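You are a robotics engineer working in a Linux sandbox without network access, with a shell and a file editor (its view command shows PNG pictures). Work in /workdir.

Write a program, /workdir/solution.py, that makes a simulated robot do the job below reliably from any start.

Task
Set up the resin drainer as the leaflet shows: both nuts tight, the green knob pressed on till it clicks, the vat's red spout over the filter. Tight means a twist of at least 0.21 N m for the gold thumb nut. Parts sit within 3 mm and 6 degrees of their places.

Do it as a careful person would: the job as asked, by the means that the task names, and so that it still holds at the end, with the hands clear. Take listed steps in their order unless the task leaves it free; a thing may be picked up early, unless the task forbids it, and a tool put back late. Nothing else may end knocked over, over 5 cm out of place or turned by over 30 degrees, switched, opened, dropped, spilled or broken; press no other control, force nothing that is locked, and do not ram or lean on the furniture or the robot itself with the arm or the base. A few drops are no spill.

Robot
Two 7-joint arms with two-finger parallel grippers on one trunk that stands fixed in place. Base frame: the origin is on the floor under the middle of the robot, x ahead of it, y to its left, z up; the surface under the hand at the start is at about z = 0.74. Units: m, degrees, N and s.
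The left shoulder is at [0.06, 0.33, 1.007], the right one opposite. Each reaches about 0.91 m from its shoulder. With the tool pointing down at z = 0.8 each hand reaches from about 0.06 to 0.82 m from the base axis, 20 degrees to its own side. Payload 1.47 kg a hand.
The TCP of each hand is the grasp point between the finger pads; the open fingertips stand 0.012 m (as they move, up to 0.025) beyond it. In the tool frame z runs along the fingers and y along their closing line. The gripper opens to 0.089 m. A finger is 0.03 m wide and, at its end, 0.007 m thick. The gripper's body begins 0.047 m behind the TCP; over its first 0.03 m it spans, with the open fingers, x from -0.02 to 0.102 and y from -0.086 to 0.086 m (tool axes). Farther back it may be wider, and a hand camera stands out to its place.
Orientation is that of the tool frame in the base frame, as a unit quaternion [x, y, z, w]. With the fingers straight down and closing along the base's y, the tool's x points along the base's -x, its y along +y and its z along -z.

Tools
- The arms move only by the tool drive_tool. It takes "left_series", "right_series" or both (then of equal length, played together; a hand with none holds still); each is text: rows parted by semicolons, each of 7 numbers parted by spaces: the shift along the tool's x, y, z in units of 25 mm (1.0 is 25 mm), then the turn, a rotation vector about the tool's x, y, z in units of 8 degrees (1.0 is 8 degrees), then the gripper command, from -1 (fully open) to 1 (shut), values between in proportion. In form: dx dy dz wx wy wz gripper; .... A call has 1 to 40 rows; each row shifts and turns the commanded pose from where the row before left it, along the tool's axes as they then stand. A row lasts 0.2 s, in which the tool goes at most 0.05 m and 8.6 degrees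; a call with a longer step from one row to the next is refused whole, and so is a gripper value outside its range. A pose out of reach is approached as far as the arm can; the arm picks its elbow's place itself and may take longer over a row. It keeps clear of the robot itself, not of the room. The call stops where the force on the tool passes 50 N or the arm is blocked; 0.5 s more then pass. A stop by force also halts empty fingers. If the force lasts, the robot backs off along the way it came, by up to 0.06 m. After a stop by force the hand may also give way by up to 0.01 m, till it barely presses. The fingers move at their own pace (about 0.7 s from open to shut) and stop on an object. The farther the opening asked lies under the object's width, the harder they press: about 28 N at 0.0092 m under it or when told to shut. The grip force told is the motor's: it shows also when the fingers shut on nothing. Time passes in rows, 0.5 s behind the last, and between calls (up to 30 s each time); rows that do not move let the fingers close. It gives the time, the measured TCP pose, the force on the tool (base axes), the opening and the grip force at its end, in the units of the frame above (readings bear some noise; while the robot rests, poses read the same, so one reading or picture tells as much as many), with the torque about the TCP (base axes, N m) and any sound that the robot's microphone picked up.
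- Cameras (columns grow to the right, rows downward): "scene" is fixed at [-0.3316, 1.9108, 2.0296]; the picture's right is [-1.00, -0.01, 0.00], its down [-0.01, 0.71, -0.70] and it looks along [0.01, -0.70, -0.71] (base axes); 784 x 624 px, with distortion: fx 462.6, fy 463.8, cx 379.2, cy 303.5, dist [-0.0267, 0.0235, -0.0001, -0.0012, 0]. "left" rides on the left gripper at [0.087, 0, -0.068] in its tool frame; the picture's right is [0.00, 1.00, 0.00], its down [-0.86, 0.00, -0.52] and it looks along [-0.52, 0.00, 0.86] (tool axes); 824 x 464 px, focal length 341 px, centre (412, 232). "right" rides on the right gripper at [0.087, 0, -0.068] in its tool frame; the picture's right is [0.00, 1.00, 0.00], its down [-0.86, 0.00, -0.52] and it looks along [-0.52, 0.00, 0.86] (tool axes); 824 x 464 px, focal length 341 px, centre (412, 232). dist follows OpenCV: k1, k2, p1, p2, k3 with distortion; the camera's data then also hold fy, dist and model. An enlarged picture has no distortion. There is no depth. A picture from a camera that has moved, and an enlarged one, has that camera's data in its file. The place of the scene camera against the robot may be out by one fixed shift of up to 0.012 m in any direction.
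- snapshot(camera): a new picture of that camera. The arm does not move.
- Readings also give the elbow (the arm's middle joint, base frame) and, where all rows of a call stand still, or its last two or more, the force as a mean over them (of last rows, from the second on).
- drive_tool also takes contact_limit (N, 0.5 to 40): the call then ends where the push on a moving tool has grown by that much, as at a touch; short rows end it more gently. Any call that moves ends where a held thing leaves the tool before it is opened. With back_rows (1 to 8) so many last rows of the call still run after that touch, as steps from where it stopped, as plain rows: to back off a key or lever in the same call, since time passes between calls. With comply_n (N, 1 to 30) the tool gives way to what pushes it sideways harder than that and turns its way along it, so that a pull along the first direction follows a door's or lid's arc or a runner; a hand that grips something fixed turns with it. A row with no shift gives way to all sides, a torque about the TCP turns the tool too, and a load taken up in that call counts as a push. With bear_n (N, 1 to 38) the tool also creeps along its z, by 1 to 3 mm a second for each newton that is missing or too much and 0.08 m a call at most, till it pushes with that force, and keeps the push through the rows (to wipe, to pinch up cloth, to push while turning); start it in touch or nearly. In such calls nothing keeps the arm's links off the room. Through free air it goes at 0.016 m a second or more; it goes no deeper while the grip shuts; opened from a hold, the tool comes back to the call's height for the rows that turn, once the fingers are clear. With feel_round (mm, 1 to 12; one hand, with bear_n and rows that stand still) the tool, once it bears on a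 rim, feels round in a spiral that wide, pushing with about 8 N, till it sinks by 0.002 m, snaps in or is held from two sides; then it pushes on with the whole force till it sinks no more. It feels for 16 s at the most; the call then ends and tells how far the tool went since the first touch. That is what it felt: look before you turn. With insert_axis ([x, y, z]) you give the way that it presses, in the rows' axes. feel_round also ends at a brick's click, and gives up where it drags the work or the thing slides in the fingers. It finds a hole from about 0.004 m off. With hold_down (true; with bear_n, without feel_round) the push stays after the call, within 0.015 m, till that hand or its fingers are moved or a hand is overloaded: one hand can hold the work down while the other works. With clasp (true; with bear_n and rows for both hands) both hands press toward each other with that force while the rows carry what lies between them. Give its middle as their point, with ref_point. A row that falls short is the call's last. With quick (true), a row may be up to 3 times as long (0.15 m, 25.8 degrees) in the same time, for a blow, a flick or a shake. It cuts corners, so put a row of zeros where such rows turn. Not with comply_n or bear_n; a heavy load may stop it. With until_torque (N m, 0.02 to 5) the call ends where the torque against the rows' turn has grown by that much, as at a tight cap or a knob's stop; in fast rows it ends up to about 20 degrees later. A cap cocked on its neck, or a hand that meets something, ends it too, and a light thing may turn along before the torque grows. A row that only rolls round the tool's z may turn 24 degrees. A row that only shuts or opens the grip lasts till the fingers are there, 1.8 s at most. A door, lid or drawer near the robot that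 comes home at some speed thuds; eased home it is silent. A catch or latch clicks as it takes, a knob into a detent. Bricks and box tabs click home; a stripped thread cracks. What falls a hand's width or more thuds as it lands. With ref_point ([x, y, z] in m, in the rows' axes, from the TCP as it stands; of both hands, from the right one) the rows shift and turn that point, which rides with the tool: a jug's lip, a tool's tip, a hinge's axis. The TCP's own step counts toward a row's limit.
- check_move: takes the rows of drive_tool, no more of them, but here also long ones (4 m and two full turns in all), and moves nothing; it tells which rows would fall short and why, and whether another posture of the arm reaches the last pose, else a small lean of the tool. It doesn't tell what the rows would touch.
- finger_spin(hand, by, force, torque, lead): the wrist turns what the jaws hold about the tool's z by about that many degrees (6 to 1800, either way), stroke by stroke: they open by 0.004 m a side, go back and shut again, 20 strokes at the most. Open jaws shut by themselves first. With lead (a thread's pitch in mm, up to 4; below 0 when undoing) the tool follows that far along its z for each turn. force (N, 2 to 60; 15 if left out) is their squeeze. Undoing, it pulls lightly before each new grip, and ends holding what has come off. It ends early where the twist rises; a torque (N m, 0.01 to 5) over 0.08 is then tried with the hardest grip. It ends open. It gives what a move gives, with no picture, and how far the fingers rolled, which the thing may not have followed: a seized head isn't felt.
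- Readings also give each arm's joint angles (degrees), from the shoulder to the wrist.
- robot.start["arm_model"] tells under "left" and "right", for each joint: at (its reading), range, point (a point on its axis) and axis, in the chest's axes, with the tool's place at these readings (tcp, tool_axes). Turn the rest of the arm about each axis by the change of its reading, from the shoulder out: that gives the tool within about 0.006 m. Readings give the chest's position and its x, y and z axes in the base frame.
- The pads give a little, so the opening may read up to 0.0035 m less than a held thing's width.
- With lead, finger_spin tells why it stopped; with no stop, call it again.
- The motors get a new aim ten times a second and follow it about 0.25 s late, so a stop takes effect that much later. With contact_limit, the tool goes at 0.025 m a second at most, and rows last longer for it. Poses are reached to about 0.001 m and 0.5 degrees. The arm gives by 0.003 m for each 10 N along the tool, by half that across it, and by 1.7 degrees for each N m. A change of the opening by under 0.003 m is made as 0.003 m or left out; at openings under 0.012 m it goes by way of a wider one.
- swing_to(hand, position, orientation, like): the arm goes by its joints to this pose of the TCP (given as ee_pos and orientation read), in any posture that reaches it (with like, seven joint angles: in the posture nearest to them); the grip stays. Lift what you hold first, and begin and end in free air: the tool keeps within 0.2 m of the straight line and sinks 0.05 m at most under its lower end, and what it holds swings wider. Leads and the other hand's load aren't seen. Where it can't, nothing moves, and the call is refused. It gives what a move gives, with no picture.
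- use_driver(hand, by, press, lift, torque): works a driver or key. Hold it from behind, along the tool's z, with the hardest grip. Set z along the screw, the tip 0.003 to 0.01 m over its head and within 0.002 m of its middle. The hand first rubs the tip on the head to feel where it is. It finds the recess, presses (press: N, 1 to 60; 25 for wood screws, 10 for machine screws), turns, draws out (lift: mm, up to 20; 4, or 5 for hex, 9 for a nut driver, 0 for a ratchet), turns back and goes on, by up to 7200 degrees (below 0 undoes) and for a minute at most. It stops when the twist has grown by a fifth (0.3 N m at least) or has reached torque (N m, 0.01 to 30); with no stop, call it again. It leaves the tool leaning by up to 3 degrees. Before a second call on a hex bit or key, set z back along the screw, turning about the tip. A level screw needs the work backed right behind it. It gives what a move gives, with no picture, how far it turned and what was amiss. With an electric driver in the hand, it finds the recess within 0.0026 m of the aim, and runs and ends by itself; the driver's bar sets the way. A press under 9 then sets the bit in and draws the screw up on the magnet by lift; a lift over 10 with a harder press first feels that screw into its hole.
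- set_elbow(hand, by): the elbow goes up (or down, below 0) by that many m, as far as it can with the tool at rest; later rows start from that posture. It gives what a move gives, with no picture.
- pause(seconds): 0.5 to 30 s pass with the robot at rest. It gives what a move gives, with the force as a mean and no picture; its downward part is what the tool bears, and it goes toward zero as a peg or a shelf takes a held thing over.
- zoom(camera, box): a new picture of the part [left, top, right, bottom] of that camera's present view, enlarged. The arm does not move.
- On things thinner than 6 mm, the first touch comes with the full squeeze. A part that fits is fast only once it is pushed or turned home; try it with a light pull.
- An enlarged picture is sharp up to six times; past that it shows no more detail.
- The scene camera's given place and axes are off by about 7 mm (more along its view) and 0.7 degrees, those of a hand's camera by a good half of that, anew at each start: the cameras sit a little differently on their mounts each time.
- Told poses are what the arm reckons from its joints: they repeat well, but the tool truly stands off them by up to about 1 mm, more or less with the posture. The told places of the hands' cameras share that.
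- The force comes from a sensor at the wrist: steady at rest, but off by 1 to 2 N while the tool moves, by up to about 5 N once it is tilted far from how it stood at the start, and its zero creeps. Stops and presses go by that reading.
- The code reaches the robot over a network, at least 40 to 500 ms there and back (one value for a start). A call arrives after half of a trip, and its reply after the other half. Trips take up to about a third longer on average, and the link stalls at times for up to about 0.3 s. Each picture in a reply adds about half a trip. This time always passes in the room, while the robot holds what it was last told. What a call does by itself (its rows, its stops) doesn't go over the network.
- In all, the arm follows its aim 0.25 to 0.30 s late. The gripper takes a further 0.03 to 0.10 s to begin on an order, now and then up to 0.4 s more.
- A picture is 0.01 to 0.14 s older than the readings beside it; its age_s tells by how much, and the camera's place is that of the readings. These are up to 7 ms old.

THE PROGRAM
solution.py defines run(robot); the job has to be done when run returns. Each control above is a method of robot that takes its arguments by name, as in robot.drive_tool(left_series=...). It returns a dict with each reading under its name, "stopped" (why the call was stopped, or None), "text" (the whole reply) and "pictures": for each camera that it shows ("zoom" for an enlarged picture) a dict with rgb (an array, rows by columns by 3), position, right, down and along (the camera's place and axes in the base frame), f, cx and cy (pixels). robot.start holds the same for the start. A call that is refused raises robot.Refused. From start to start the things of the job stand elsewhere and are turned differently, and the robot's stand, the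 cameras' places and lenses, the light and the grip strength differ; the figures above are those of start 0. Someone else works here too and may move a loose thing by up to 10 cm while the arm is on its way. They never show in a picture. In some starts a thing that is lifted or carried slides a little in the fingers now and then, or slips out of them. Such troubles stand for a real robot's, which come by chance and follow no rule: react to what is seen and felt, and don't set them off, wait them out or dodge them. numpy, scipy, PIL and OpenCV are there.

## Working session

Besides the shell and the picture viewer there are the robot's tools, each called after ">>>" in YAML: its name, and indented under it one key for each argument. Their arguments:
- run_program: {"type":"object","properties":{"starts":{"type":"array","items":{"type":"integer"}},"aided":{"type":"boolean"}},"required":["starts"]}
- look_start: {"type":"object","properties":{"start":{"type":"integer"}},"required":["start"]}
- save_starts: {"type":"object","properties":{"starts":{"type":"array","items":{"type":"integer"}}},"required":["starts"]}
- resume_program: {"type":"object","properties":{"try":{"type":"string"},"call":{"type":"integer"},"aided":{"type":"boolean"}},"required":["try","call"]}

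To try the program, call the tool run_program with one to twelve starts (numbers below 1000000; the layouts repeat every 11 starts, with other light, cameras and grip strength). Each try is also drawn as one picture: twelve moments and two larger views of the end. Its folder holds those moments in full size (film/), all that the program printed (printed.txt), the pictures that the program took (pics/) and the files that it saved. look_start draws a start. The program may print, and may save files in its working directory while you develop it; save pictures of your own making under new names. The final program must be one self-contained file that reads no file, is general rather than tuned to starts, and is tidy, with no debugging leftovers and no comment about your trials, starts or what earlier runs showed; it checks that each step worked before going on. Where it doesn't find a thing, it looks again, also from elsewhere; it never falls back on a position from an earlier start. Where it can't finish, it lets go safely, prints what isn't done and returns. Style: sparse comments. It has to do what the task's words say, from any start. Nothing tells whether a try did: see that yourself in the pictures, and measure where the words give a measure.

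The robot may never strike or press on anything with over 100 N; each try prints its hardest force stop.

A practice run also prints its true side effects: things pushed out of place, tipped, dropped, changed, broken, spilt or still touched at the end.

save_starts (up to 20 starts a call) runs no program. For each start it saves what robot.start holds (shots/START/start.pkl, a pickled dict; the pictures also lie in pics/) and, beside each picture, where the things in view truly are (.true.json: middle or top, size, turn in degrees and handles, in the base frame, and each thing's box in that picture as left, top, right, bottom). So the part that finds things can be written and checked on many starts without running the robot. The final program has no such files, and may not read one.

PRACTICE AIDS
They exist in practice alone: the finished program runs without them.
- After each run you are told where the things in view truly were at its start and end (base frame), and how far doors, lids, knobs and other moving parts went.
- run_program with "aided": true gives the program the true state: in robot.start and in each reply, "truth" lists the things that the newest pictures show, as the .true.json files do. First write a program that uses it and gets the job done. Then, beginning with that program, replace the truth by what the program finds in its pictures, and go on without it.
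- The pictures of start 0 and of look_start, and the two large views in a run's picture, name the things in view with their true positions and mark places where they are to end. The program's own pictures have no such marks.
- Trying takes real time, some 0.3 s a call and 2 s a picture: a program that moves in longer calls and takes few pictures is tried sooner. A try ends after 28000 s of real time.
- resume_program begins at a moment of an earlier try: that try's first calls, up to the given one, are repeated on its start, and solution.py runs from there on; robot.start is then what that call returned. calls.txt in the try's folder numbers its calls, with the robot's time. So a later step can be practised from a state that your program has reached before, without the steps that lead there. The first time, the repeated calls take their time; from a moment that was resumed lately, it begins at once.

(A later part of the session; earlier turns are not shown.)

```bash
cd /workdir; cat src/i_fit.py; sed -n 1,207p src/e_view.py
```

```text
# ---------------------------------------------------------------- fitting shapes to pictures

UNITS = np.array([0.001] * 3 + [np.pi / 180] * 3)


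class Guess:
    """A thing's pose and its slack: mm along, then degrees about, the axes of a frame."""

    def __init__(self, name, pose, slack, about=None, mesh=None):
        self.name, self.part, self.pose, self.mesh = name, part(name), pose, mesh or part(name).mesh
        about = shift(*pose[:3, 3]) if about is None else about
        self.origin, self.moved = about[:3, 3].copy(), np.zeros(6)
        self.basis = np.kron(np.eye(2), about[:3, :3]) * slack * UNITS
        if self.part.round:
            axis = pose[:3, 2]
            if np.linalg.norm(np.cross(axis, self.origin - pose[:3, 3])) < 0.005:
                self.basis[3:] -= np.outer(axis, axis) @ self.basis[3:]
        self.outlines = []

    def nudge(self, step):
        move = self.basis @ step
        self.pose = shift(*self.origin) @ twist(move) @ shift(*-self.origin) @ self.pose
        self.origin, self.moved = self.origin + move[:3], self.moved + step

    def trace(self, views, others):
        mesh, colours = self.mesh, self.part.colours * (self.name in BRIGHT)
        outlines = (Outline(view, mesh, self.pose, others, colours=colours) for view in views if view.faces(mesh, self.pose))
        self.outlines = [outline for outline in outlines if len(outline.local) >= 8]

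    def search(self):
        """Try a grid over the three freedoms that show most, and go to where the edges lie best."""
        if not self.outlines:
            return
        lever = np.hstack([np.ones(3), np.full(3, 0.7 * self.mesh.radius)])
        for outline in self.outlines:
            outline.scan(self.pose, 3 * np.linalg.norm(self.basis * lever[:, None], 2))
        slopes = [outline.jacobian(self.origin) @ self.basis for outline in self.outlines]
        stacked = np.concatenate(slopes)
        gains, ways = np.linalg.svd(stacked / np.sqrt(len(stacked)), full_matrices=False)[1:]
        pitch = max(1.0, (np.prod(np.maximum(5 * gains[:3], 1.5)) / 6000) ** (1 / 3))
        ticks = [np.arange(-int(2.5 * gain / pitch), int(2.5 * gain / pitch) + 1) * pitch / max(gain, 1e-6)
                 for gain in gains[:3]]
        steps = np.stack(np.meshgrid(*ticks), -1).reshape(-1, 3) @ ways[:3]
        total, skip = np.zeros(len(steps)), len(stacked) // 900 + 1
        for outline, slope in zip(self.outlines, slopes):
            merit = cv2.GaussianBlur(outline.merit()[::skip], (9, 1), 0.6 * pitch)
            at = np.clip(steps @ slope[::skip].T + outline.pixels + 0.5, 0, 2 * outline.pixels).astype(np.int32)
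            total += merit[np.arange(len(merit)), at].sum(1)
        self.nudge(steps[(total * skip / len(stacked) - 0.004 * ((steps + self.moved) ** 2).sum(1)).argmax()])

    def edges(self):
        """For each outline point: how far off the nearest edge lies (1 is the tolerance), and its weight."""
        found = [np.zeros((2, 0))]
        for outline in self.outlines:
            outline.scan(self.pose, 0.002)
            offset, weight = outline.nearest()
            found.append([np.abs(offset) / (1.0 + 0.0006 * outline.scale), weight])
        return np.hstack(found)

    def support(self):
        """The share of the visible outline that lies on edges."""
        off, weight = self.edges()
        return weight[off < 1].sum() / max(len(off), 1)

    def evidence(self, known=None):
        """Outline points that lie on edges, less those that don't. Edges in the mask known belong to other things."""
        off, weight = self.edges()
        merits = weight * np.exp(-1.5 * off ** 2) - 0.4
        if known is not None and self.outlines:
            uv = np.concatenate([outline.view.project(outline.world)[0] for outline in self.outlines])
            merits = np.where(View.sample(known, uv[None])[0] > 0, np.minimum(merits, 0), merits)
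        return merits.sum()


def settle(guesses, reaches, lenses=()):
    """Least squares on the edges, for the guesses and for the mounts of the lenses."""
    mount_slack = np.array([4, 4, 4, 0.5, 0.5, 0.5]) * UNITS
    size = 6 * (len(guesses) + len(lenses))
    for reach in reaches:
        rows, offsets, weights, noises = [np.zeros((0, size))], [[]], [[]], [[]]
        for k, guess in enumerate(guesses):
            for outline in guess.outlines:
                outline.scan(guess.pose, reach)
                offset, weight = outline.nearest()
                row = np.zeros((len(offset), size // 6, 6))
                row[:, k] = outline.jacobian(guess.origin) @ guess.basis
                if outline.view.lens in lenses:
                    camera = outline.view.camera
                    row[:, len(guesses) + lenses.index(outline.view.lens)] = (
                        -outline.jacobian(camera[:3, 3]) @ np.kron(np.eye(2), camera[:3, :3]) * mount_slack)
                rows.append(row.reshape(-1, size))
                offsets.append(offset)
                weights.append(weight * min(0.5, np.sqrt(12 / len(offset))))
                noises.append(np.hypot(0.4, max(0.0003, reach / 8) * outline.scale))
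        rows, offsets, weights, noises = (np.concatenate(v) for v in (rows, offsets, weights, noises))
        rows, offsets = rows / noises[:, None], offsets / noises
        moved = np.concatenate([guess.moved for guess in guesses] + [
            np.concatenate([lens.mount[:3, 3], turn_between(np.eye(4), lens.mount)]) / mount_slack for lens in lenses])
        step = np.zeros(size)
        for _ in range(4):
            weighted = rows.T * (weights / (1 + (offsets - rows @ step) ** 2 / 3) ** 1.5)
            step = np.linalg.solve(weighted @ rows + np.eye(size), weighted @ offsets - moved)
        for k, guess in enumerate(guesses):
            guess.nudge(step[6 * k:6 * k + 6])
        for lens, change in zip(lenses, step.reshape(-1, 6)[len(guesses):]):
            lens.mount = lens.mount @ twist(change * mount_slack)


def fit(guess, views, others, first=0.002):
    guess.trace(views, others)
    guess.search()
    guess.trace(views, others)
    settle([guess], (first, 0.002, 0.0015))
    return guess


def edge_mask(view, bodies):
    """Where the picture has the edges of the (mesh, pose) bodies."""
    mask = np.zeros(view.hue.shape, np.uint8)
    for mesh, pose in bodies:
        if view.faces(mesh, pose):
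            uv, depth = view.project(apply(pose, Outline(view, mesh, pose, bodies, 2000).local))
            for point, radius in zip(uv.round().astype(int), 2 + 0.001 * view.f / depth):
                cv2.circle(mask, point.tolist(), round(radius), 1, -1)
    return mask


def tint(name, pose, views, others):
    """Of the thing's visible surface: the shares in its own colours and in the bench's, and its size in points."""
    thing, own, bench = part(name), [[]], [[]]
    for view in views:
        points = apply(pose, thing.skin[((view.eye(pose) - thing.skin) * thing.facing).sum(1) > 0.3 * np.linalg.norm(view.eye(pose))])
        uv, depth = view.project(points)
        uv = uv[view.inside(uv, 1) & (depth > 0.03) & ~view.hidden(points, others)]
        where = tuple(uv.round().astype(int).T[::-1])
        own.append(view.colour(thing.colours, where))
        bench.append(view.colour(("bench",), where))
    own, bench = np.concatenate(own), np.concatenate(bench)
    return (own.mean(), bench.mean(), len(own)) if len(own) else (0.0, 0.0, 0)


def spout_shows(pose, views, others):
    """Whether there is red where the vat, lying so, has its spout: from 0 to 1."""
    points = apply(pose, SPOUT + np.mgrid[-0.009:0.009:5j, -0.003:0.003:3j, 0:0:1j].reshape(3, -1).T)
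    red = [0.0]
    for view in views:
        uv = view.project(points)[0]
        uv = uv[view.inside(uv, 1) & ~view.hidden(points, others + [(PARTS["vat"].mesh, pose)])]
        if len(uv) > 5:
            red.append(view.colour(("red", "pink", "orange"), tuple(uv.round().astype(int).T[::-1])).mean())
    return min(1.0, 2 * max(red))


# ---------------------------------------------------------------- finding things by their colour

CORNER, CELL, CELLS = np.array([0.1, -0.9]), 0.005, (210, 360)


class Ballot:
    """The pictures' votes on where in space a colour is, known things left out. For a shiny thing edges vote, too."""

    def __init__(self, views, colours, known, shiny=False):
        self.views, self.sheets = views, []
        for view in views:
            valid = 1 - view.cover(view.screens, view.arm)
            for name, pose in known.items():
                if view.faces(part(name).mesh, pose):
                    cover = view.cover([(part(name).mesh, pose)])
                    valid *= 1 - cover * (1 if name == "leaflet" else view.colour(part(name).colours))
            vote = 0.65 * view.colour(colours) + 0.35 * (1 - view.colour(("bench",))) * (colours != ("bench",))
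            if shiny:
                steep = np.linalg.norm(cv2.morphologyEx(view.tone, cv2.MORPH_GRADIENT, np.ones((3, 3), np.uint8)), axis=2)
                vote = np.maximum(vote, cv2.GaussianBlur(np.clip(steep / 0.7 - 0.6, 0, 1), (0, 0), 3))
            self.sheets.append(np.dstack([vote * valid, valid]))

    def level(self, z):
        votes = sum(view.plan(sheet, z, CORNER, CELL, CELLS) for view, sheet in zip(self.views, self.sheets))
        return (votes[..., 0] / (votes[..., 1] + 0.4)).astype(np.float32)

    def candidates(self, name, rest, allowed, count):
        """The places where the thing's shape, resting so, holds most votes: (score, pose)."""
        thing = part(name)
        points = apply(rest, thing.mesh.points)
        low, high, upright = points[:, 2].min(), points[:, 2].max(), abs(rest[2, 2]) > 0.999
        if kind(name) == "post" and upright:
            low = 0.84 * high  # below that its sides mirror the bench
        layers = int(np.clip((high - low) / 0.012, 2, 5))
        heights = low + (np.arange(layers) + 0.5) / layers * (high - low)
        half = int(np.hypot(*points[:, :2].T).max() / CELL) + 5
        grid = np.mgrid[-half:half + 1, -half:half + 1].reshape(2, -1).T * CELL
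        solid = Obstacle(thing.solids, rest)
        gaps = np.array([solid.gaps(np.column_stack([grid, np.full(len(grid), z), np.zeros(len(grid))])[:, None])
                         for z in heights]).reshape(layers, 2 * half + 1, -1)
        body = (gaps < 0.001).astype(np.float32)
        around = cv2.floodFill((gaps.min(0) < 0.004).astype(np.uint8), None, (0, 0), 2)[1] == 2
        halo = around & (gaps.min(0) < 0.018)
        kernels = (body / body.sum() - halo / halo.sum() / layers).astype(np.float32)
        levels = [self.level(BENCH + z) for z in heights]
        yaws = [0] if thing.round and upright else np.arange(0, 360, 7.5 if half > 20 else 15)
        scores = np.array([allowed * sum(
            cv2.filter2D(level, -1, cv2.warpAffine(kernel, cv2.getRotationMatrix2D((half, half), yaw, 1), kernel.shape))
            for level, kernel in zip(levels, kernels)) for yaw in yaws])
        found = []
        for _ in range(count):
            k, i, j = np.unravel_index(scores.argmax(), scores.shape)
            found.append((scores[k, i, j], shift(*CORNER + np.array([i, j]) * CELL, BENCH) @ rot_z(yaws[k]) @ rest))
            near = max(4, half // 3)
            scores[np.abs(wrap(np.array(yaws) - yaws[k])) < 50, max(i - near, 0):i + near, max(j - near, 0):j + near] = 0
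        return found

    def tumbles(self, name, cells, count):
        """Poses over the cells, however turned, in which the thing's skin lies on its colour in the pictures."""
        mesh, rng = part(name).mesh, np.random.default_rng(0)
        maps = [np.log(cv2.GaussianBlur(sheet[..., 0] + 0.18 * (1 - sheet[..., 1]) + 0.1, (0, 0), 1.0) / 0.35)
                for sheet in self.sheets]

        def votes(points, normals=None):
            total = 0.0
            for view, image in zip(self.views, maps):
                uv, depth = view.project(points)
                at = np.clip(uv + 0.5, 0, view.size - 1).astype(int)
                area = 1 if normals is None else np.abs(normals @ unit(points[:, 0] - view.camera[:3, 3])[..., None])[..., 0]
                total = total + area * image[at[..., 1], at[..., 0]] * (view.inside(uv) & (depth > 0.03))
            return total

        grid = np.concatenate([loop(cells, BENCH + z) for z in np.arange(0.005, 0.25, 0.008)])
        odds = votes(grid)
        odds = np.exp(2.5 * np.minimum(odds - np.sort(odds)[-min(60, len(odds))], 0))
        skin, size = part(name).skin[::2] - mesh.middle, 2400
        turns = Rotation.random(size, random_state=0).as_matrix()
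        centres = grid[rng.choice(len(grid), size, p=odds / odds.sum())]
        centres = centres - 0.6 * np.einsum("nij,nj->ni", turns, skin[rng.integers(len(skin), size=size)])
        scores = np.full(size, -np.inf)
        for step in range(70):
            stride = np.exp(rng.uniform(np.log(0.0006), np.log(0.012), (len(scores), 1)))
            turned = Rotation.from_rotvec(rng.normal(size=centres.shape) * 1.5 * stride / mesh.radius).as_matrix() @ turns
            moved = centres + rng.normal(size=centres.shape) * stride
            points = skin @ turned.transpose(0, 2, 1)
            moved[:, 2] = np.maximum(moved[:, 2], BENCH - points[..., 2].min(1))
            new = votes(points + moved[:, None], part(name).facing[::2] @ turned.transpose(0, 2, 1)).mean(1)
            better = new > scores
            turns[better], centres[better], scores[better] = turned[better], moved[better], new[better]
            keep = np.argsort(-scores)[:max(400, int(0.94 * len(scores)))]
            turns, centres, scores = turns[keep], centres[keep], scores[keep]
        found = []
        for centre, turn in zip(centres, turns):
            pose = frame(centre, turn) @ shift(*-mesh.middle)
            if len(found) < count and not any(alike_within(name, pose, known, 0.3 * mesh.radius) for known in found):
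                found.append(pose)
        return found
# ---------------------------------------------------------------- pictures and edge fitting

# Each colour is a stretch in (log R/G, log B/G), counted from the bench's green.
HUES = {"bench": ((-0.08, -0.04), (0.05, 0.04)), "blue": ((0.08, 0.38), (-0.2, 0.9)),
        "lime": ((-0.05, -0.38), (-0.12, -0.9)), "pink": ((0.58, 0.24), (0.95, 0.38)),
        "red": ((0.88, 0.11), (1.5, 0.05)), "orange": ((0.8, -0.1), (0.95, -0.7)),
        "yellow": ((0.5, -0.4), (0.48, -1.2)), "wood": ((0.44, -0.07), (0.58, -0.2)),
        "grey": ((0.26, 0.2), (0.4, 0.08)), "cream": ((0.33, 0.04), (0.38, -0.04))}


def hue_table():
    grid = np.stack(np.meshgrid(*[np.arange(-100, 100) / 50] * 2, indexing="ij"), -1)
    likeness = {}
    for name, ends in HUES.items():
        a, b = np.array(ends)
        share = np.clip((grid - a) @ (b - a) / ((b - a) ** 2).sum(), 0, 1)[..., None]
        likeness[name] = np.exp(-np.linalg.norm(grid - a - share * (b - a), axis=-1) / 0.03)
    total = sum(likeness.values())
    return {name: (value / total).astype(np.float32).ravel() for name, value in likeness.items()}


HUE_TABLE = hue_table()


class Lens:
    """What is learnt about a hand camera: how it truly sits, and how it renders the bench."""

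    def __init__(self):
        self.mount, self.green = np.eye(4), None


class View:
    """One picture of a hand camera."""

    def __init__(self, picture, lens, tool, opening, arm):
        self.lens, self.tool, self.arm = lens, tool, arm
        self.told = frame(picture["position"], Rotation.from_matrix(np.column_stack(
            [picture["right"], picture["down"], picture["along"]])).as_matrix())
        self.f, self.centre = picture["f"], np.array([picture["cx"], picture["cy"]]) - 0.5
        self.picture, self.rgb = picture, picture["rgb"]
        self.size = np.array(self.rgb.shape[1::-1])
        smooth = cv2.GaussianBlur(self.rgb.astype(np.float32), (0, 0), 0.8)
        tone = np.sqrt(smooth + 8.0)
        self.tone = 2.0 * tone - 1.3 * tone.mean(2, keepdims=True)
        self.screens = [(finger_mesh(opening, 1.5), tool)]
        logs = np.log(cv2.GaussianBlur(smooth, (0, 0), 0.8) + 6.0)
        if lens.green is None:
            uv = self.project(np.mgrid[0.25:1:40j, -0.45:0.45:40j, BENCH:BENCH:1j].reshape(3, -1).T)[0]
            seen = logs[tuple(uv[self.inside(uv)].astype(int).T[::-1])]
            greenness = seen[:, 1] - seen[:, 0]
            lens.green = np.median(seen[greenness > np.percentile(greenness, 50)], axis=0)
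        logs -= lens.green
        cell = np.clip((logs[..., ::2] - logs[..., 1:2]) * 50 + 100.5, 0, 199).astype(np.uint16)
        self.hue, self.light = cell[..., 0] * 200 + cell[..., 1], logs[..., 1].astype(np.float16)

    @property
    def camera(self):
        return self.told @ self.lens.mount

    def colour(self, names, where=...):
        """How much each pixel looks like one of the colours."""
        hue, light = self.hue[where], self.light[where].astype(np.float32)
        likeness = [HUE_TABLE[name][hue] for name in names if name in HUES]
        if "black" in names:
            likeness.append(np.clip((-0.55 - light) / 0.2, 0, 1) * (1 - HUE_TABLE["bench"][hue]))
        if "white" in names:
            likeness.append(np.clip((light + 0.25) / 0.2, 0, 1) * HUE_TABLE["grey"][hue] + HUE_TABLE["cream"][hue])
        return np.minimum(sum(likeness), 1)

    def project(self, points):
        camera = self.camera
        local = (points - camera[:3, 3]) @ camera[:3, :3]
        return self.f * local[..., :2] / np.maximum(local[..., 2:], 1e-3) + self.centre, local[..., 2]

    def inside(self, uv, border=0):
        return ((uv >= border) & (uv <= self.size - 1 - border)).all(-1)

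    def faces(self, mesh, pose):
        uv, depth = self.project(apply(pose, mesh.points))
        return (depth > 0.03).any() and (uv.max(0) > 0).all() and (uv.min(0) < self.size).all()

    def eye(self, pose):
        return (inverse(pose) @ self.camera)[:3, 3]

    def shaded(self, points, balls):
        """Which points (rows) lie behind which balls (columns)."""
        eye = self.camera[:3, 3]
        rays, centres = points - eye, balls[:, :3] - eye
        along = unit(rays) @ centres.T
        return (((centres ** 2).sum(1) - along ** 2 < balls[:, 3] ** 2) & (along > -balls[:, 3])
                & (along - balls[:, 3] < np.linalg.norm(rays, axis=1)[:, None]))

    def hidden(self, points, bodies):
        """Which points lie behind the robot or one of the (mesh, pose) bodies."""
        uv, depth = self.project(points)
        out, bodies = self.shaded(points, self.arm).any(1), self.screens + bodies
        bounds = np.array([[*apply(pose, mesh.middle[None])[0], mesh.radius] for mesh, pose in bodies])
        for k in np.flatnonzero(self.shaded(points, bounds).any(0)):
            mesh, pose = bodies[k]
            t, z = self.project(apply(pose, mesh.facing(self.eye(pose))[0]))
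            t, z = t[z.min(1) > 0.005], z[z.min(1) > 0.005]
            if not len(t):
                continue
            near = np.flatnonzero(~out & ((uv >= t.min((0, 1))) & (uv <= t.max((0, 1)))).all(1))
            corners = np.concatenate([t, np.ones((len(t), 3, 1))], 2)
            flat = np.abs(np.linalg.det(corners)) < 1e-3
            if not len(near) or flat.all():
                continue
            weights = np.linalg.inv(corners[~flat]).transpose(2, 1, 0).astype(np.float32)
            w = np.column_stack([uv[near], np.ones(len(near))]).astype(np.float32) @ weights
            i, j = np.nonzero(w.min(0) >= 0)
            nearness = (w[:, i, j].T / z[~flat][j]).sum(1)
            out[near[i[nearness * (depth[near[i]] - 0.002) > 1]]] = True
        return out

    def cover(self, bodies, balls=()):
        """A mask of the bodies and balls, a little wide."""
        mask = np.zeros(self.hue.shape, np.uint8)
        for mesh, pose in bodies:
            t, z = self.project(apply(pose, mesh.facing(self.eye(pose))[0]))
            for corners in t[z.min(1) > 0.005].round().astype(np.int32):
                cv2.fillConvexPoly(mask, corners, 1)
        for ball in balls:
            uv, depth = self.project(ball[:3])
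            if depth > ball[3]:
                cv2.circle(mask, (int(uv[0]), int(uv[1])), int(1.2 * self.f * ball[3] / depth), 1, -1)
        return cv2.dilate(mask, np.ones((7, 7), np.uint8)).astype(np.float32)

    def plan(self, image, z, corner, cell, shape):
        """The image as it lies on the level z: rows along x, columns along y."""
        camera = self.camera
        lens = np.array([[self.f, 0, self.centre[0]], [0, self.f, self.centre[1]], [0, 0, 1]])
        warp = lens @ camera[:3, :3].T @ np.column_stack([Y * cell, X * cell, [*corner, z] - camera[:3, 3]])
        ahead = warp[2, 0] * np.arange(shape[1]) + warp[2, 1] * np.arange(shape[0])[:, None] + warp[2, 2] > 0.03
        flat = cv2.warpPerspective(image, warp, shape[::-1], flags=cv2.INTER_LINEAR | cv2.WARP_INVERSE_MAP)
        return flat * ahead[..., None]

    @staticmethod
    def sample(image, uv):
        uv = uv.astype(np.float32)
        return cv2.remap(image, uv[..., 0], uv[..., 1], cv2.INTER_LINEAR, borderMode=cv2.BORDER_REPLICATE)


class Outline:
    """Points on the edges that a body shows in a view, and the contrast met across each.

    With colours, an edge counts only if one of them lies beside it. pins: where the points lie, if that is known."""

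    def __init__(self, view, mesh, pose, others, count=900, colours=()):
        self.view, self.colours, self.pins = view, colours, None
        shown = mesh.facing(view.eye(pose))[1]
        uv, depth = view.project(apply(pose, mesh.edges[shown]))
        length = np.linalg.norm(uv[:, 1] - uv[:, 0], axis=1) * (depth.min(1) > 0.03)
        total = np.concatenate([[0], np.cumsum(length)])
        marks = np.arange(1.0, total[-1], max(3.0, total[-1] / 8000))
        k = np.searchsorted(total, marks) - 1
        share = ((marks - total[k]) / length[k])[:, None]
        local = mesh.edges[shown[k], 0] * (1 - share) + mesh.edges[shown[k], 1] * share
        world = apply(pose, local)
        keep = np.flatnonzero(view.inside(view.project(world)[0], 4))
        keep = keep[::len(keep) // count + 1]
        keep = keep[~view.hidden(world[keep], [(mesh, pose), *others])]
        self.local, self.along = local[keep], unit(uv[k[keep], 1] - uv[k[keep], 0])
        self.across = self.along[:, ::-1] * [1, -1]

    def scan(self, pose, reach):
        """Read the contrast up to reach (m) to both sides of the edges at this pose."""
        view, camera = self.view, self.view.camera
        self.world = apply(pose, self.local)
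        uv, depth = view.project(self.world)
        self.scale = view.f / np.maximum(depth, 0.03)
        self.pixels = int(np.clip(reach * np.median(self.scale), 3, 70))
        steps = np.arange(-self.pixels - 1, self.pixels + 2)[:, None]
        line = uv[:, None] + steps * self.across[:, None]
        profile = sum(view.sample(view.tone, line + s * self.along[:, None]) for s in (-1.5, 0, 1.5)) / 3
        self.contrast = np.linalg.norm(profile[:, 2:] - profile[:, :-2], axis=2) * view.inside(line[:, 1:-1], 1)
        if self.colours and len(line):
            where = np.clip(line[:, 1:-1] + 0.5, 0, view.size - 1).astype(int)
            own = cv2.dilate(view.colour(self.colours, (where[..., 1], where[..., 0])), np.ones((1, 5), np.uint8))
            self.contrast *= np.clip(1 + own - np.median(own.max(1)), 0.02, 1)
        tilt = -(self.across * (uv - view.centre)).sum(1) / view.f
        self.slope = np.column_stack([self.across, tilt]) @ camera[:3, :3].T * self.scale[:, None]

    def jacobian(self, origin):
        """Pixels across each edge per shift and turn of the body about origin."""
        return np.hstack([self.slope, np.cross(self.world - origin, self.slope)])

    def merit(self):
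        """How much of an edge there is at each offset."""
        c = self.contrast
        ridge = c - 0.7 * cv2.blur(c, (9, 1))
        return np.sqrt(np.clip(ridge / 1.2, 0, 1)).astype(np.float32)

    def nearest(self):
        """Offset (pixels) of the best edge near each point, and a weight for it."""
        if self.pins is not None:
            return ((self.pins - self.view.project(self.world)[0]) * self.across).sum(1), np.ones(len(self.pins))
        c, rows = self.contrast, np.arange(len(self.contrast))
        offsets = np.arange(1, c.shape[1] - 1) - self.pixels
        peak = (c[:, 1:-1] >= c[:, :-2]) & (c[:, 1:-1] > c[:, 2:])
        score = peak * np.sqrt(c[:, 1:-1]) * np.exp(-(offsets / self.pixels) ** 2)
        k = score.argmax(1)
        a, b, d = c[rows, k], c[rows, k + 1], c[rows, k + 2]
        found = offsets[k] + np.clip(0.5 * (a - d) / np.minimum(a - 2 * b + d, -1e-6), -0.5, 0.5)
        return found, np.clip((b - 0.2) / 0.5, 0, 1) * peak[rows, k]
```

```bash
cd /workdir; cat dev/t_find.py; cat dev/t_stuck.py; cat dev/mkresume.py; cat dev/debug.py; cat dev/ed.py
```

```text
# t_find.py RUNS [names] [-v]: replay the three-view searches of runs
exec(open('/workdir/dev/load.py').read())
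import re
np.set_printoptions(precision=1)
JD=[]; _j=World.judge; _g=World.guesses
def guesses(self,*a):
    JD.clear()
    for c,h,g in _g(self,*a): JD.append(0); yield c,h,g
def judge(self,g,v):
    r=_j(self,g,v)
    if JD: JD[-1]=max(JD[-1],round(float(r),2))
    return r
World.guesses,World.judge=guesses,judge
def cases(run):
    """(name, view ids, near or None) for each search's first three views, and the close views if they follow"""
    folder=f"/workdir/runs/{run.replace('_','_start')}"; M=rmeta(run); ids=sorted(int(f.split('/v')[-1][:3]) for f in glob.glob(folder+'/v*_search.jpg'))
    n=0; out=[]; name=None; seen={}
    for l in open(folder+'/log.txt'):
        m=re.search(r'#(\d+)',l)
        if m: n=int(m[1])
        m=re.search(r'> search ==== (\w+)',l)
        if m: name,n0=m[1],n
        elif name and '< find' in l:
            vs=[k for k in ids if n0<M[k]['call']<=n+1]; n0=n+1
            if vs: out.append((name,vs))
        elif re.search(r'> (install|screw|press|finish|put_away|insert)',l): name=None
    return M,out
def world_of(d,name):
    w=World(); w.poses={k:v for k,v in d['poses'].items() if k!=name}; w.placed=set(d['placed'])-{name}; w.on=dict(d['on']); w.low,w.high=d['low'],d['high']; return w
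def truth_of(M,vs,name,w):
    ts=[t for k in vs for t in M[k]['truth'] if NAMES.get(t['name'])==kind(name)]
    ts=[t for t in ts if not any(kind(n)==kind(name) and np.linalg.norm(middle(n,p)-t['centre'])<0.012 for n,p in w.poses.items())]
    return ts[-1] if ts else None
if __name__=='__main__':
    only=[a for a in sys.argv[1:] if a[0].isalpha()]; most=int(([a[2:] for a in sys.argv if a[:2]=='-n'] or [4])[0])
    for run in [a for a in sys.argv[1:] if a[0].isdigit()]:
        M,cs=cases(run); count={}
        for name,vs in cs:
            if only and kind(name) not in only: continue
            d=M[vs[0]]; w=world_of(d,name); t=truth_of(M,vs,name,w); key=(name,t and tuple(np.round(t['centre'],2))); count[key]=count.get(key,0)+1
            if count[key]>most: continue
            views=[rview(run,k) for k in vs]; near=None
            if len(vs)<=3:
                A=sum(np.eye(3)-np.outer(v.camera[:3,2],v.camera[:3,2]) for v in views); near=np.linalg.lstsq(A,sum((np.eye(3)-np.outer(v.camera[:3,2],v.camera[:3,2]))@v.camera[:3,3] for v in views),rcond=None)[0]
            w.lost[name]=shift(0.1,0.8,0.74); t0=time.process_time(); s=w.find(name,views,near,0.3,True)
            e=(middle(name,w.poses[name])-t['centre'])*1000 if t and s else None
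            bad=(t is not None and (e is None or np.abs(e).max()>3.5 or min(abs(lean(w.poses[name])-t['tilt']),abs(180-lean(w.poses[name])-t['tilt'])+999*(name!='roll'))>5 or s<0.8)) or (t is None and s>0.6)
            if bad or '-v' in sys.argv: print('BAD' if bad else '   ',run,name,f'v{vs[0]}+{len(vs)}',f'{s:.2f}',w.on.get(name) or '','ASKEW'*bool(w.askew.get(name)),JD,e if t else 'unseen',t and s and f"tilt {lean(w.poses[name]):.0f}/{t['tilt']}",f'{time.process_time()-t0:.0f}s',flush=True)
            count['n']=count.get('n',0)+1
        print(run,count.get('n'),'cases')
# t_stuck.py RUN VIEW NAME: plan for a part as found from the three views ending at VIEW
exec(open('/workdir/dev/t_find.py').read().split("if __name__")[0])
run,k,name=sys.argv[1],int(sys.argv[2]),sys.argv[3]
M=rmeta(run); w=world_of(M[k],name); w.lost[name]=None; views=[rview(run,j) for j in (k-2,k-1,k)]
print(w.find(name,views,None,0.3,True),middle(name,w.poses[name]),lean(w.poses[name]),w.askew)
class R: pass
r=R(); r.start=start(0); rig=Rig(r); T=Tactics(rig,w); T.choose_parking()
def show():
    t0=time.process_time(); t=T.to_spot(name); print('to_spot',t and (t.pick.hand,part(name).grips.index(t.pick.grip),t.pick.grip.tilt,t.pick.cost,t.cost,t.blockers),round(time.process_time()-t0))
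show(); t0=time.process_time(); s=T.shove(name); print('shove',s and (s.hand,s.cost,s.pose[:3,3]*1000,s.go.world*1000,s.index),round(time.process_time()-t0))
if s: w.poses[name]=shift(*s.go.world*0.8)@w.poses[name]; show()
# mkresume.py RUN VIEW lostname: dev/resume.py gives the program the state of that moment in place of the survey
exec(open('/workdir/dev/load.py').read())
import base64
run,k=sys.argv[1],int(sys.argv[2]); M=rmeta(run); d=M[k]
lens={e['hand']:(e['mount'],e['green']) for e in M.values()}
f=f'/tmp/ref_{run}.pkl'
import os
if os.path.exists(f): lens={h:(pickle.load(open(f,'rb'))[h],lens[h][1]) for h in lens}
S=dict(poses={a:b.tolist() for a,b in d['poses'].items()},placed=sorted(d['placed']),on=d['on'],low=d['low'].tolist(),high=d['high'].tolist(),lens={h:(a.tolist(),b.tolist()) for h,(a,b) in lens.items()},lost={n:np.array(eval(p)).tolist() for n,p in (a.split('=') for a in sys.argv[3:])},model={k:start(0)[k] for k in ('arm_model','chest position','chest axes')})
open('/workdir/dev/resume.py','w').write(f'S = {S!r}\n'+'''
_init = Rig.__init__
def init(self, robot):
    for k, v in S['model'].items(): robot.start.setdefault(k, v)
    _init(self, robot)
Rig.__init__ = init
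def survey(self):
    w = self.world; D['job'] = self; w.poses = {a: np.array(b) for a, b in S['poses'].items()}; w.placed = set(S['placed']); w.on = S['on']; w.low, w.high = np.array(S['low']), np.array(S['high'])
    for h, (a, b) in S['lens'].items(): self.rig.lens[h].mount, self.rig.lens[h].green = np.array(a), np.array(b, 'f4')
    for n, p in S['lost'].items(): w.drop(n, shift(*p))
    self.fast = {n for n in FASTENED if n in w.placed}; self.tactics.choose_parking()
Job.survey = survey
''')
print('call',d['call'])
import pickle, time, traceback, functools, json
np.set_printoptions(precision=2, suppress=True, linewidth=220)
LOG = open('log.txt', 'a'); D = dict(clock=0, n=0, pic=0, depth=0, job=None, truth=[], t0=time.time())
_print = print
def log(*a): _print(f"{D['clock']:6.1f}", ' ' * D['depth'], *a, file=LOG, flush=True)
def print(*a): log('PRINT', *a); _print(f"{D['clock']:.0f}", *a)
NAMES = {'drainer base':'base','square post':'post','small brown bottle':'bottle','blue funnel':'funnel','pink filter':'filter','yellow cradle':'cradle','small black vat':'vat','orange scraper':'scraper','red bottle top':'cap','wooden spindle':'spindle','short paper roll':'roll','gold thumb nut':'nut','green knob':'knob','wooden parts block':'block','leaflet':'leaflet'}
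def vs_truth(name, pose):
    p = apply(pose, part(name).mesh.points); c = middle(name, pose)
    ts = [t for t in D['truth'] if NAMES.get(t['name']) == kind(name)]
    if not ts: return ''
    t = min(ts, key=lambda t: np.linalg.norm(np.array(t['centre']) - c))
    return f"T{((c - t['centre']) * 1000).round(1)} tilt {lean(pose):.1f}/{t['tilt']}" + ('' if part(name).round else f" yaw {wrap(heading(pose) - t['yaw'], 360 / part(name).symmetry):.1f}")
def dd(a, b, name):
    return f"d{((middle(name, b) - middle(name, a)) * 1000).round(1)} {np.degrees(np.linalg.norm(turn_between(a, b))):.1f}deg"
_call = Rig.call
def call(self, name, **k):
    r = _call(self, name, **k); D['clock'] = r.get('clock', D['clock']); D['n'] += 1
    if 'truth' in r and r.get('pictures'): D['truth'] = r['truth']
    h = k.get('hand') or k.get('camera') or ('left' if 'left_series' in k else 'right')
    if name not in ('snapshot', 'zoom'):
        rows = k.get(h + '_series', '').count(';') + 1; o = {a: b for a, b in k.items() if a in ('contact_limit', 'until_torque')}
        log(f"#{D['n']}", name[:5], h[0], rows if name == 'drive_tool' else '', o or '', 'p', (np.array(r[h + '_ee_pos']) * 1000).round(1), 'F', r[h + '_ft_force'], 'M', r[h + '_moment'], 'w', round(r[h + '_opening'] * 1000, 1), r[h + '_grasp_force'],
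            'q', np.array(r[h + '_joint angles']).round().astype(int).tolist() if name == 'swing_to' or 'until_torque' in k else '', ('STOP ' + r['stopped'][:110]) if r.get('stopped') else '', ('HEARD ' + str(r['heard'])) if r.get('heard') else '')
    return r
Rig.call = call
_view = Rig.view
def view(self, hand, picture):
    v = _view(self, hand, picture); D['pic'] += 1; v.id, v.hand, v.opening, v.call = D['pic'], hand, self.opening(hand), D['n']; return v
Rig.view = view
def keep(v, tag):
    j = D['job']; bodies = j.world.bodies('leaflet') + v.screens[1:]
    im = np.clip(v.rgb * 1.25, 0, 255).astype('u1')
    for i, (m, p) in enumerate(bodies):
        if v.faces(m, p):
            o = Outline(v, m, p, bodies[:i] + bodies[i + 1:], 90)
            for u in v.project(apply(p, o.local))[0]: cv2.circle(im, (int(round(u[0])), int(round(u[1]))), 1, (255, 255, 0) if i >= len(j.world.bodies('leaflet')) else (0, 255, 255), -1)
    cv2.imwrite(f'v{v.id:03d}_{tag}.jpg', im[..., ::-1], [1, 85])
    pickle.dump(dict(call=v.call, told=v.told, f=v.f, centre=v.centre, hand=v.hand, tool=v.tool, opening=v.opening, arm=v.arm, mount=v.lens.mount, green=v.lens.green, poses=dict(j.world.poses), placed=set(j.world.placed), on=dict(j.world.on), low=j.world.low, high=j.world.high,
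                     held=j.held and (j.held.name, j.held.pose, part(j.held.name).grips.index(j.held.grip)), gripped=j.held and j.held.gripped, truth=D['truth'], joints={h: j.rig.joints(h) for h in HANDS}), open(f'v{v.id:03d}.pkl', 'wb'))
def trace(cls, name, before=None, after=None):
    f = getattr(cls, name)
    def g(self, *a, **k):
        if isinstance(self, Worker): D['job'] = self
        if before: log('>', name, before(self, *a, **k)); D['depth'] += 1
        t = time.process_time()
        try: r = f(self, *a, **k)
        finally:
            if before: D['depth'] -= 1
        if after:
            s = after(self, r, *a, **k)
            if s is not None: log('<', name, s, f'[{time.process_time() - t:.0f}s]' if time.process_time() - t > 2 else '')
        return r
    setattr(cls, name, g)
def desc(t): return 'None' if not t else f"{t.name} {t.pick.hand[0]} g{part(t.name).grips.index(t.pick.grip)}({t.pick.grip.tilt}) {t.pick.cost:.1f}+{t.put.cost:.1f}={t.cost:.1f} {sorted(t.blockers) or ''} to {t.goal[:2, 3].round(3)}"
for n in ('install', 'set_aside', 'screw', 'search'): trace(Job, n, lambda s, name, *a, **k: '==== ' + name)
for n in ('press_knob', 'put_away', 'insert', 'set_down', 'finish', 'release', 'abandon'): trace(Job, n, lambda s, *a, **k: '==')
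trace(Job, 'fetch', lambda s, t, *a: desc(t))
trace(Job, 'survey', lambda s: '', lambda s, r: (sorted(s.world.lost), [np.r_[l.mount[:3, 3] * 1000, np.degrees(turn_between(np.eye(4), l.mount))].round(1).tolist() for l in s.rig.lens.values()], s.world.low, s.world.high))
trace(Job, 'lower', None, lambda s, r, goal, *a: f"height {r * 1000:.1f} off {((s.rig.tool(s.held.hand) @ s.held.pose - goal)[:2, 3] * 1000).round(1)}")
trace(Job, 'tighten', None, lambda s, r, *a: r)
trace(Job, 'confirm', None, lambda s, r, hand, name: f"{name} seat {dd(s.world.seat(name), s.world.poses[name], name)}")
trace(Tactics, 'wrench', None, lambda s, r, name: r[0] and (r[0].hand, r[0].grip.tilt, r[1]))
trace(World, 'find', None, lambda s, r, name, *a, **k: f"{name} {r:.2f} " + (f"{middle(name, s.poses[name]).round(3)} on {s.on.get(name)}{' ASKEW' * bool(s.askew.get(name))} {D.pop('jd', '')} {vs_truth(name, s.poses[name])}" if name in s.poses else ''))
trace(Rig, 'circle', None, lambda s, r, h, c, *a, **k: f"{r[0]:.1f} {r[1]} twist {s.twist_about(h, c):.3f}")
_sup = Guess.support; _tint = tint
def support(self, *a): r = _sup(self, *a); D.setdefault('sup', []).append(round(float(r), 2)); D['npts'] = sum(len(o.local) for o in self.outlines); return r
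def tint(*a): D['tint'] = r = _tint(*a); return r
Guess.support = support
_evi = Guess.evidence
def evidence(self, *a): r = _evi(self, *a); D.setdefault('ev', []).append(round(float(r))); return r
Guess.evidence = evidence
trace(World, 'turn_round', None, lambda s, r, name, v: f"{name} FLIP {D['ev'][-2:]} {vs_truth(name, s.poses[name])}" if r else None)
_refit = World.refit
def refit(self, name, views, slack=None):
    a = self.poses[name]; D['sup'] = []; r = _refit(self, name, views, slack)
    if r is not None or slack: log(' refit', f'v{views[0].id}', name, bool(r) if r is not None else r, D['sup'], D.get('npts'), 'tint %.2f %.2f %d' % D['tint'], dd(a, self.poses[name], name), vs_truth(name, self.poses[name]))
    return r
World.refit = refit
_fh = Worker.fit_held
def fit_held(self, views, felt=0.0):
    h = self.held; a = h.pose; g = h.gripped; D['ev'] = []; _fh(self, views, felt); view = views[0]
    log(' held', f'v{view.id}', h.name, [max(D['ev'][:2]), max(D['ev'][2:] or [0])], 'SLID' * (g is not h.gripped), f'felt {felt * 1000:.0f}' if felt else '', dd(a, h.pose, h.name), vs_truth(h.name, view.tool @ h.pose))
Worker.fit_held = fit_held
_pic = Worker.picture
def flush():
    for x in D.get('last') or (): keep(*x)
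    D['last'] = None
def picture(self, hand, close=None, felt=0.0):
    flush(); v = _pic(self, hand, close, felt); D['last'] = [(x, (self.held.name if self.held else 'look') + '_z' * i) for i, x in enumerate(v)]; return v
Worker.picture = picture
_call2 = Rig.call
def call2(self, name, **k):
    flush(); return _call2(self, name, **k)
Rig.call = call2
_run = run
def run(robot):
    try: _run(robot)
    except Exception:
        log(traceback.format_exc()); _print('CRASH', traceback.format_exc()[-300:])
    finally: log('real', round(time.time() - D['t0']), 'cpu', round(time.process_time()), 'calls', D['n'], 'pics', D['pic'])

_gone = World.gone
def gone(self, name, views):
    r = _gone(self, name, views)
    if r or (name in BRIGHT and D['tint'][2] >= 15 and D['tint'][0] < 0.4): log(' GONE' if r else ' faint', f'v{views[0].id}', name, 'tint %.2f %.2f %d' % D['tint'])
    return r
World.gone = gone
_search = Rig.snapshot
def snapshot(self, hand):
    v = _search(self, hand); j = D['job']
    if j.world.lost and j.world.poses: keep(v, 'search')
    return v
Rig.snapshot = snapshot

_route = Planner.route
def route(self, goal, opening, load):
    r = _route(self, goal, opening, load)
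    if r is None:
        ends = np.array([self.now, goal]); log('NOROUTE', self.hand, ends.round().tolist(), self.clearance(ends, opening, load) * 1000, self.chain.tool(ends)[:, :3, 3].tolist())
        D['nr'] = D.get('nr', 0) + 1; pickle.dump((self.hand, ends, opening, load, dict(D['job'].world.poses), D['job'].world.room(), self.mate), open(f"noroute{D['nr']}.pkl", 'wb'))
    return r
Planner.route = route

_judge = World.judge; _guesses = World.guesses
def guesses(self, *a):
    D['jd'] = []
    for c, h, g in _guesses(self, *a):
        D['jd'].append(0); yield c, h, g
def judge(self, g, v):
    r = _judge(self, g, v)
    if D.get('jd'): D['jd'][-1] = max(D['jd'][-1], round(float(r), 2))
    return r
World.guesses, World.judge = guesses, judge

_wander = Planner.wander
def wander(self, *a):
    t = time.process_time(); r = _wander(self, *a); log('PRINT wander', self.hand, r and len(r), round(time.process_time() - t)); return r
Planner.wander = wander
def sub(f,a,b,n=1):
    import glob
    f=glob.glob(f'/workdir/src/{f}_*.py')[0]; s=open(f).read(); assert s.count(a)>=1,(f,a); open(f,'w').write(s.replace(a,b,n))
```

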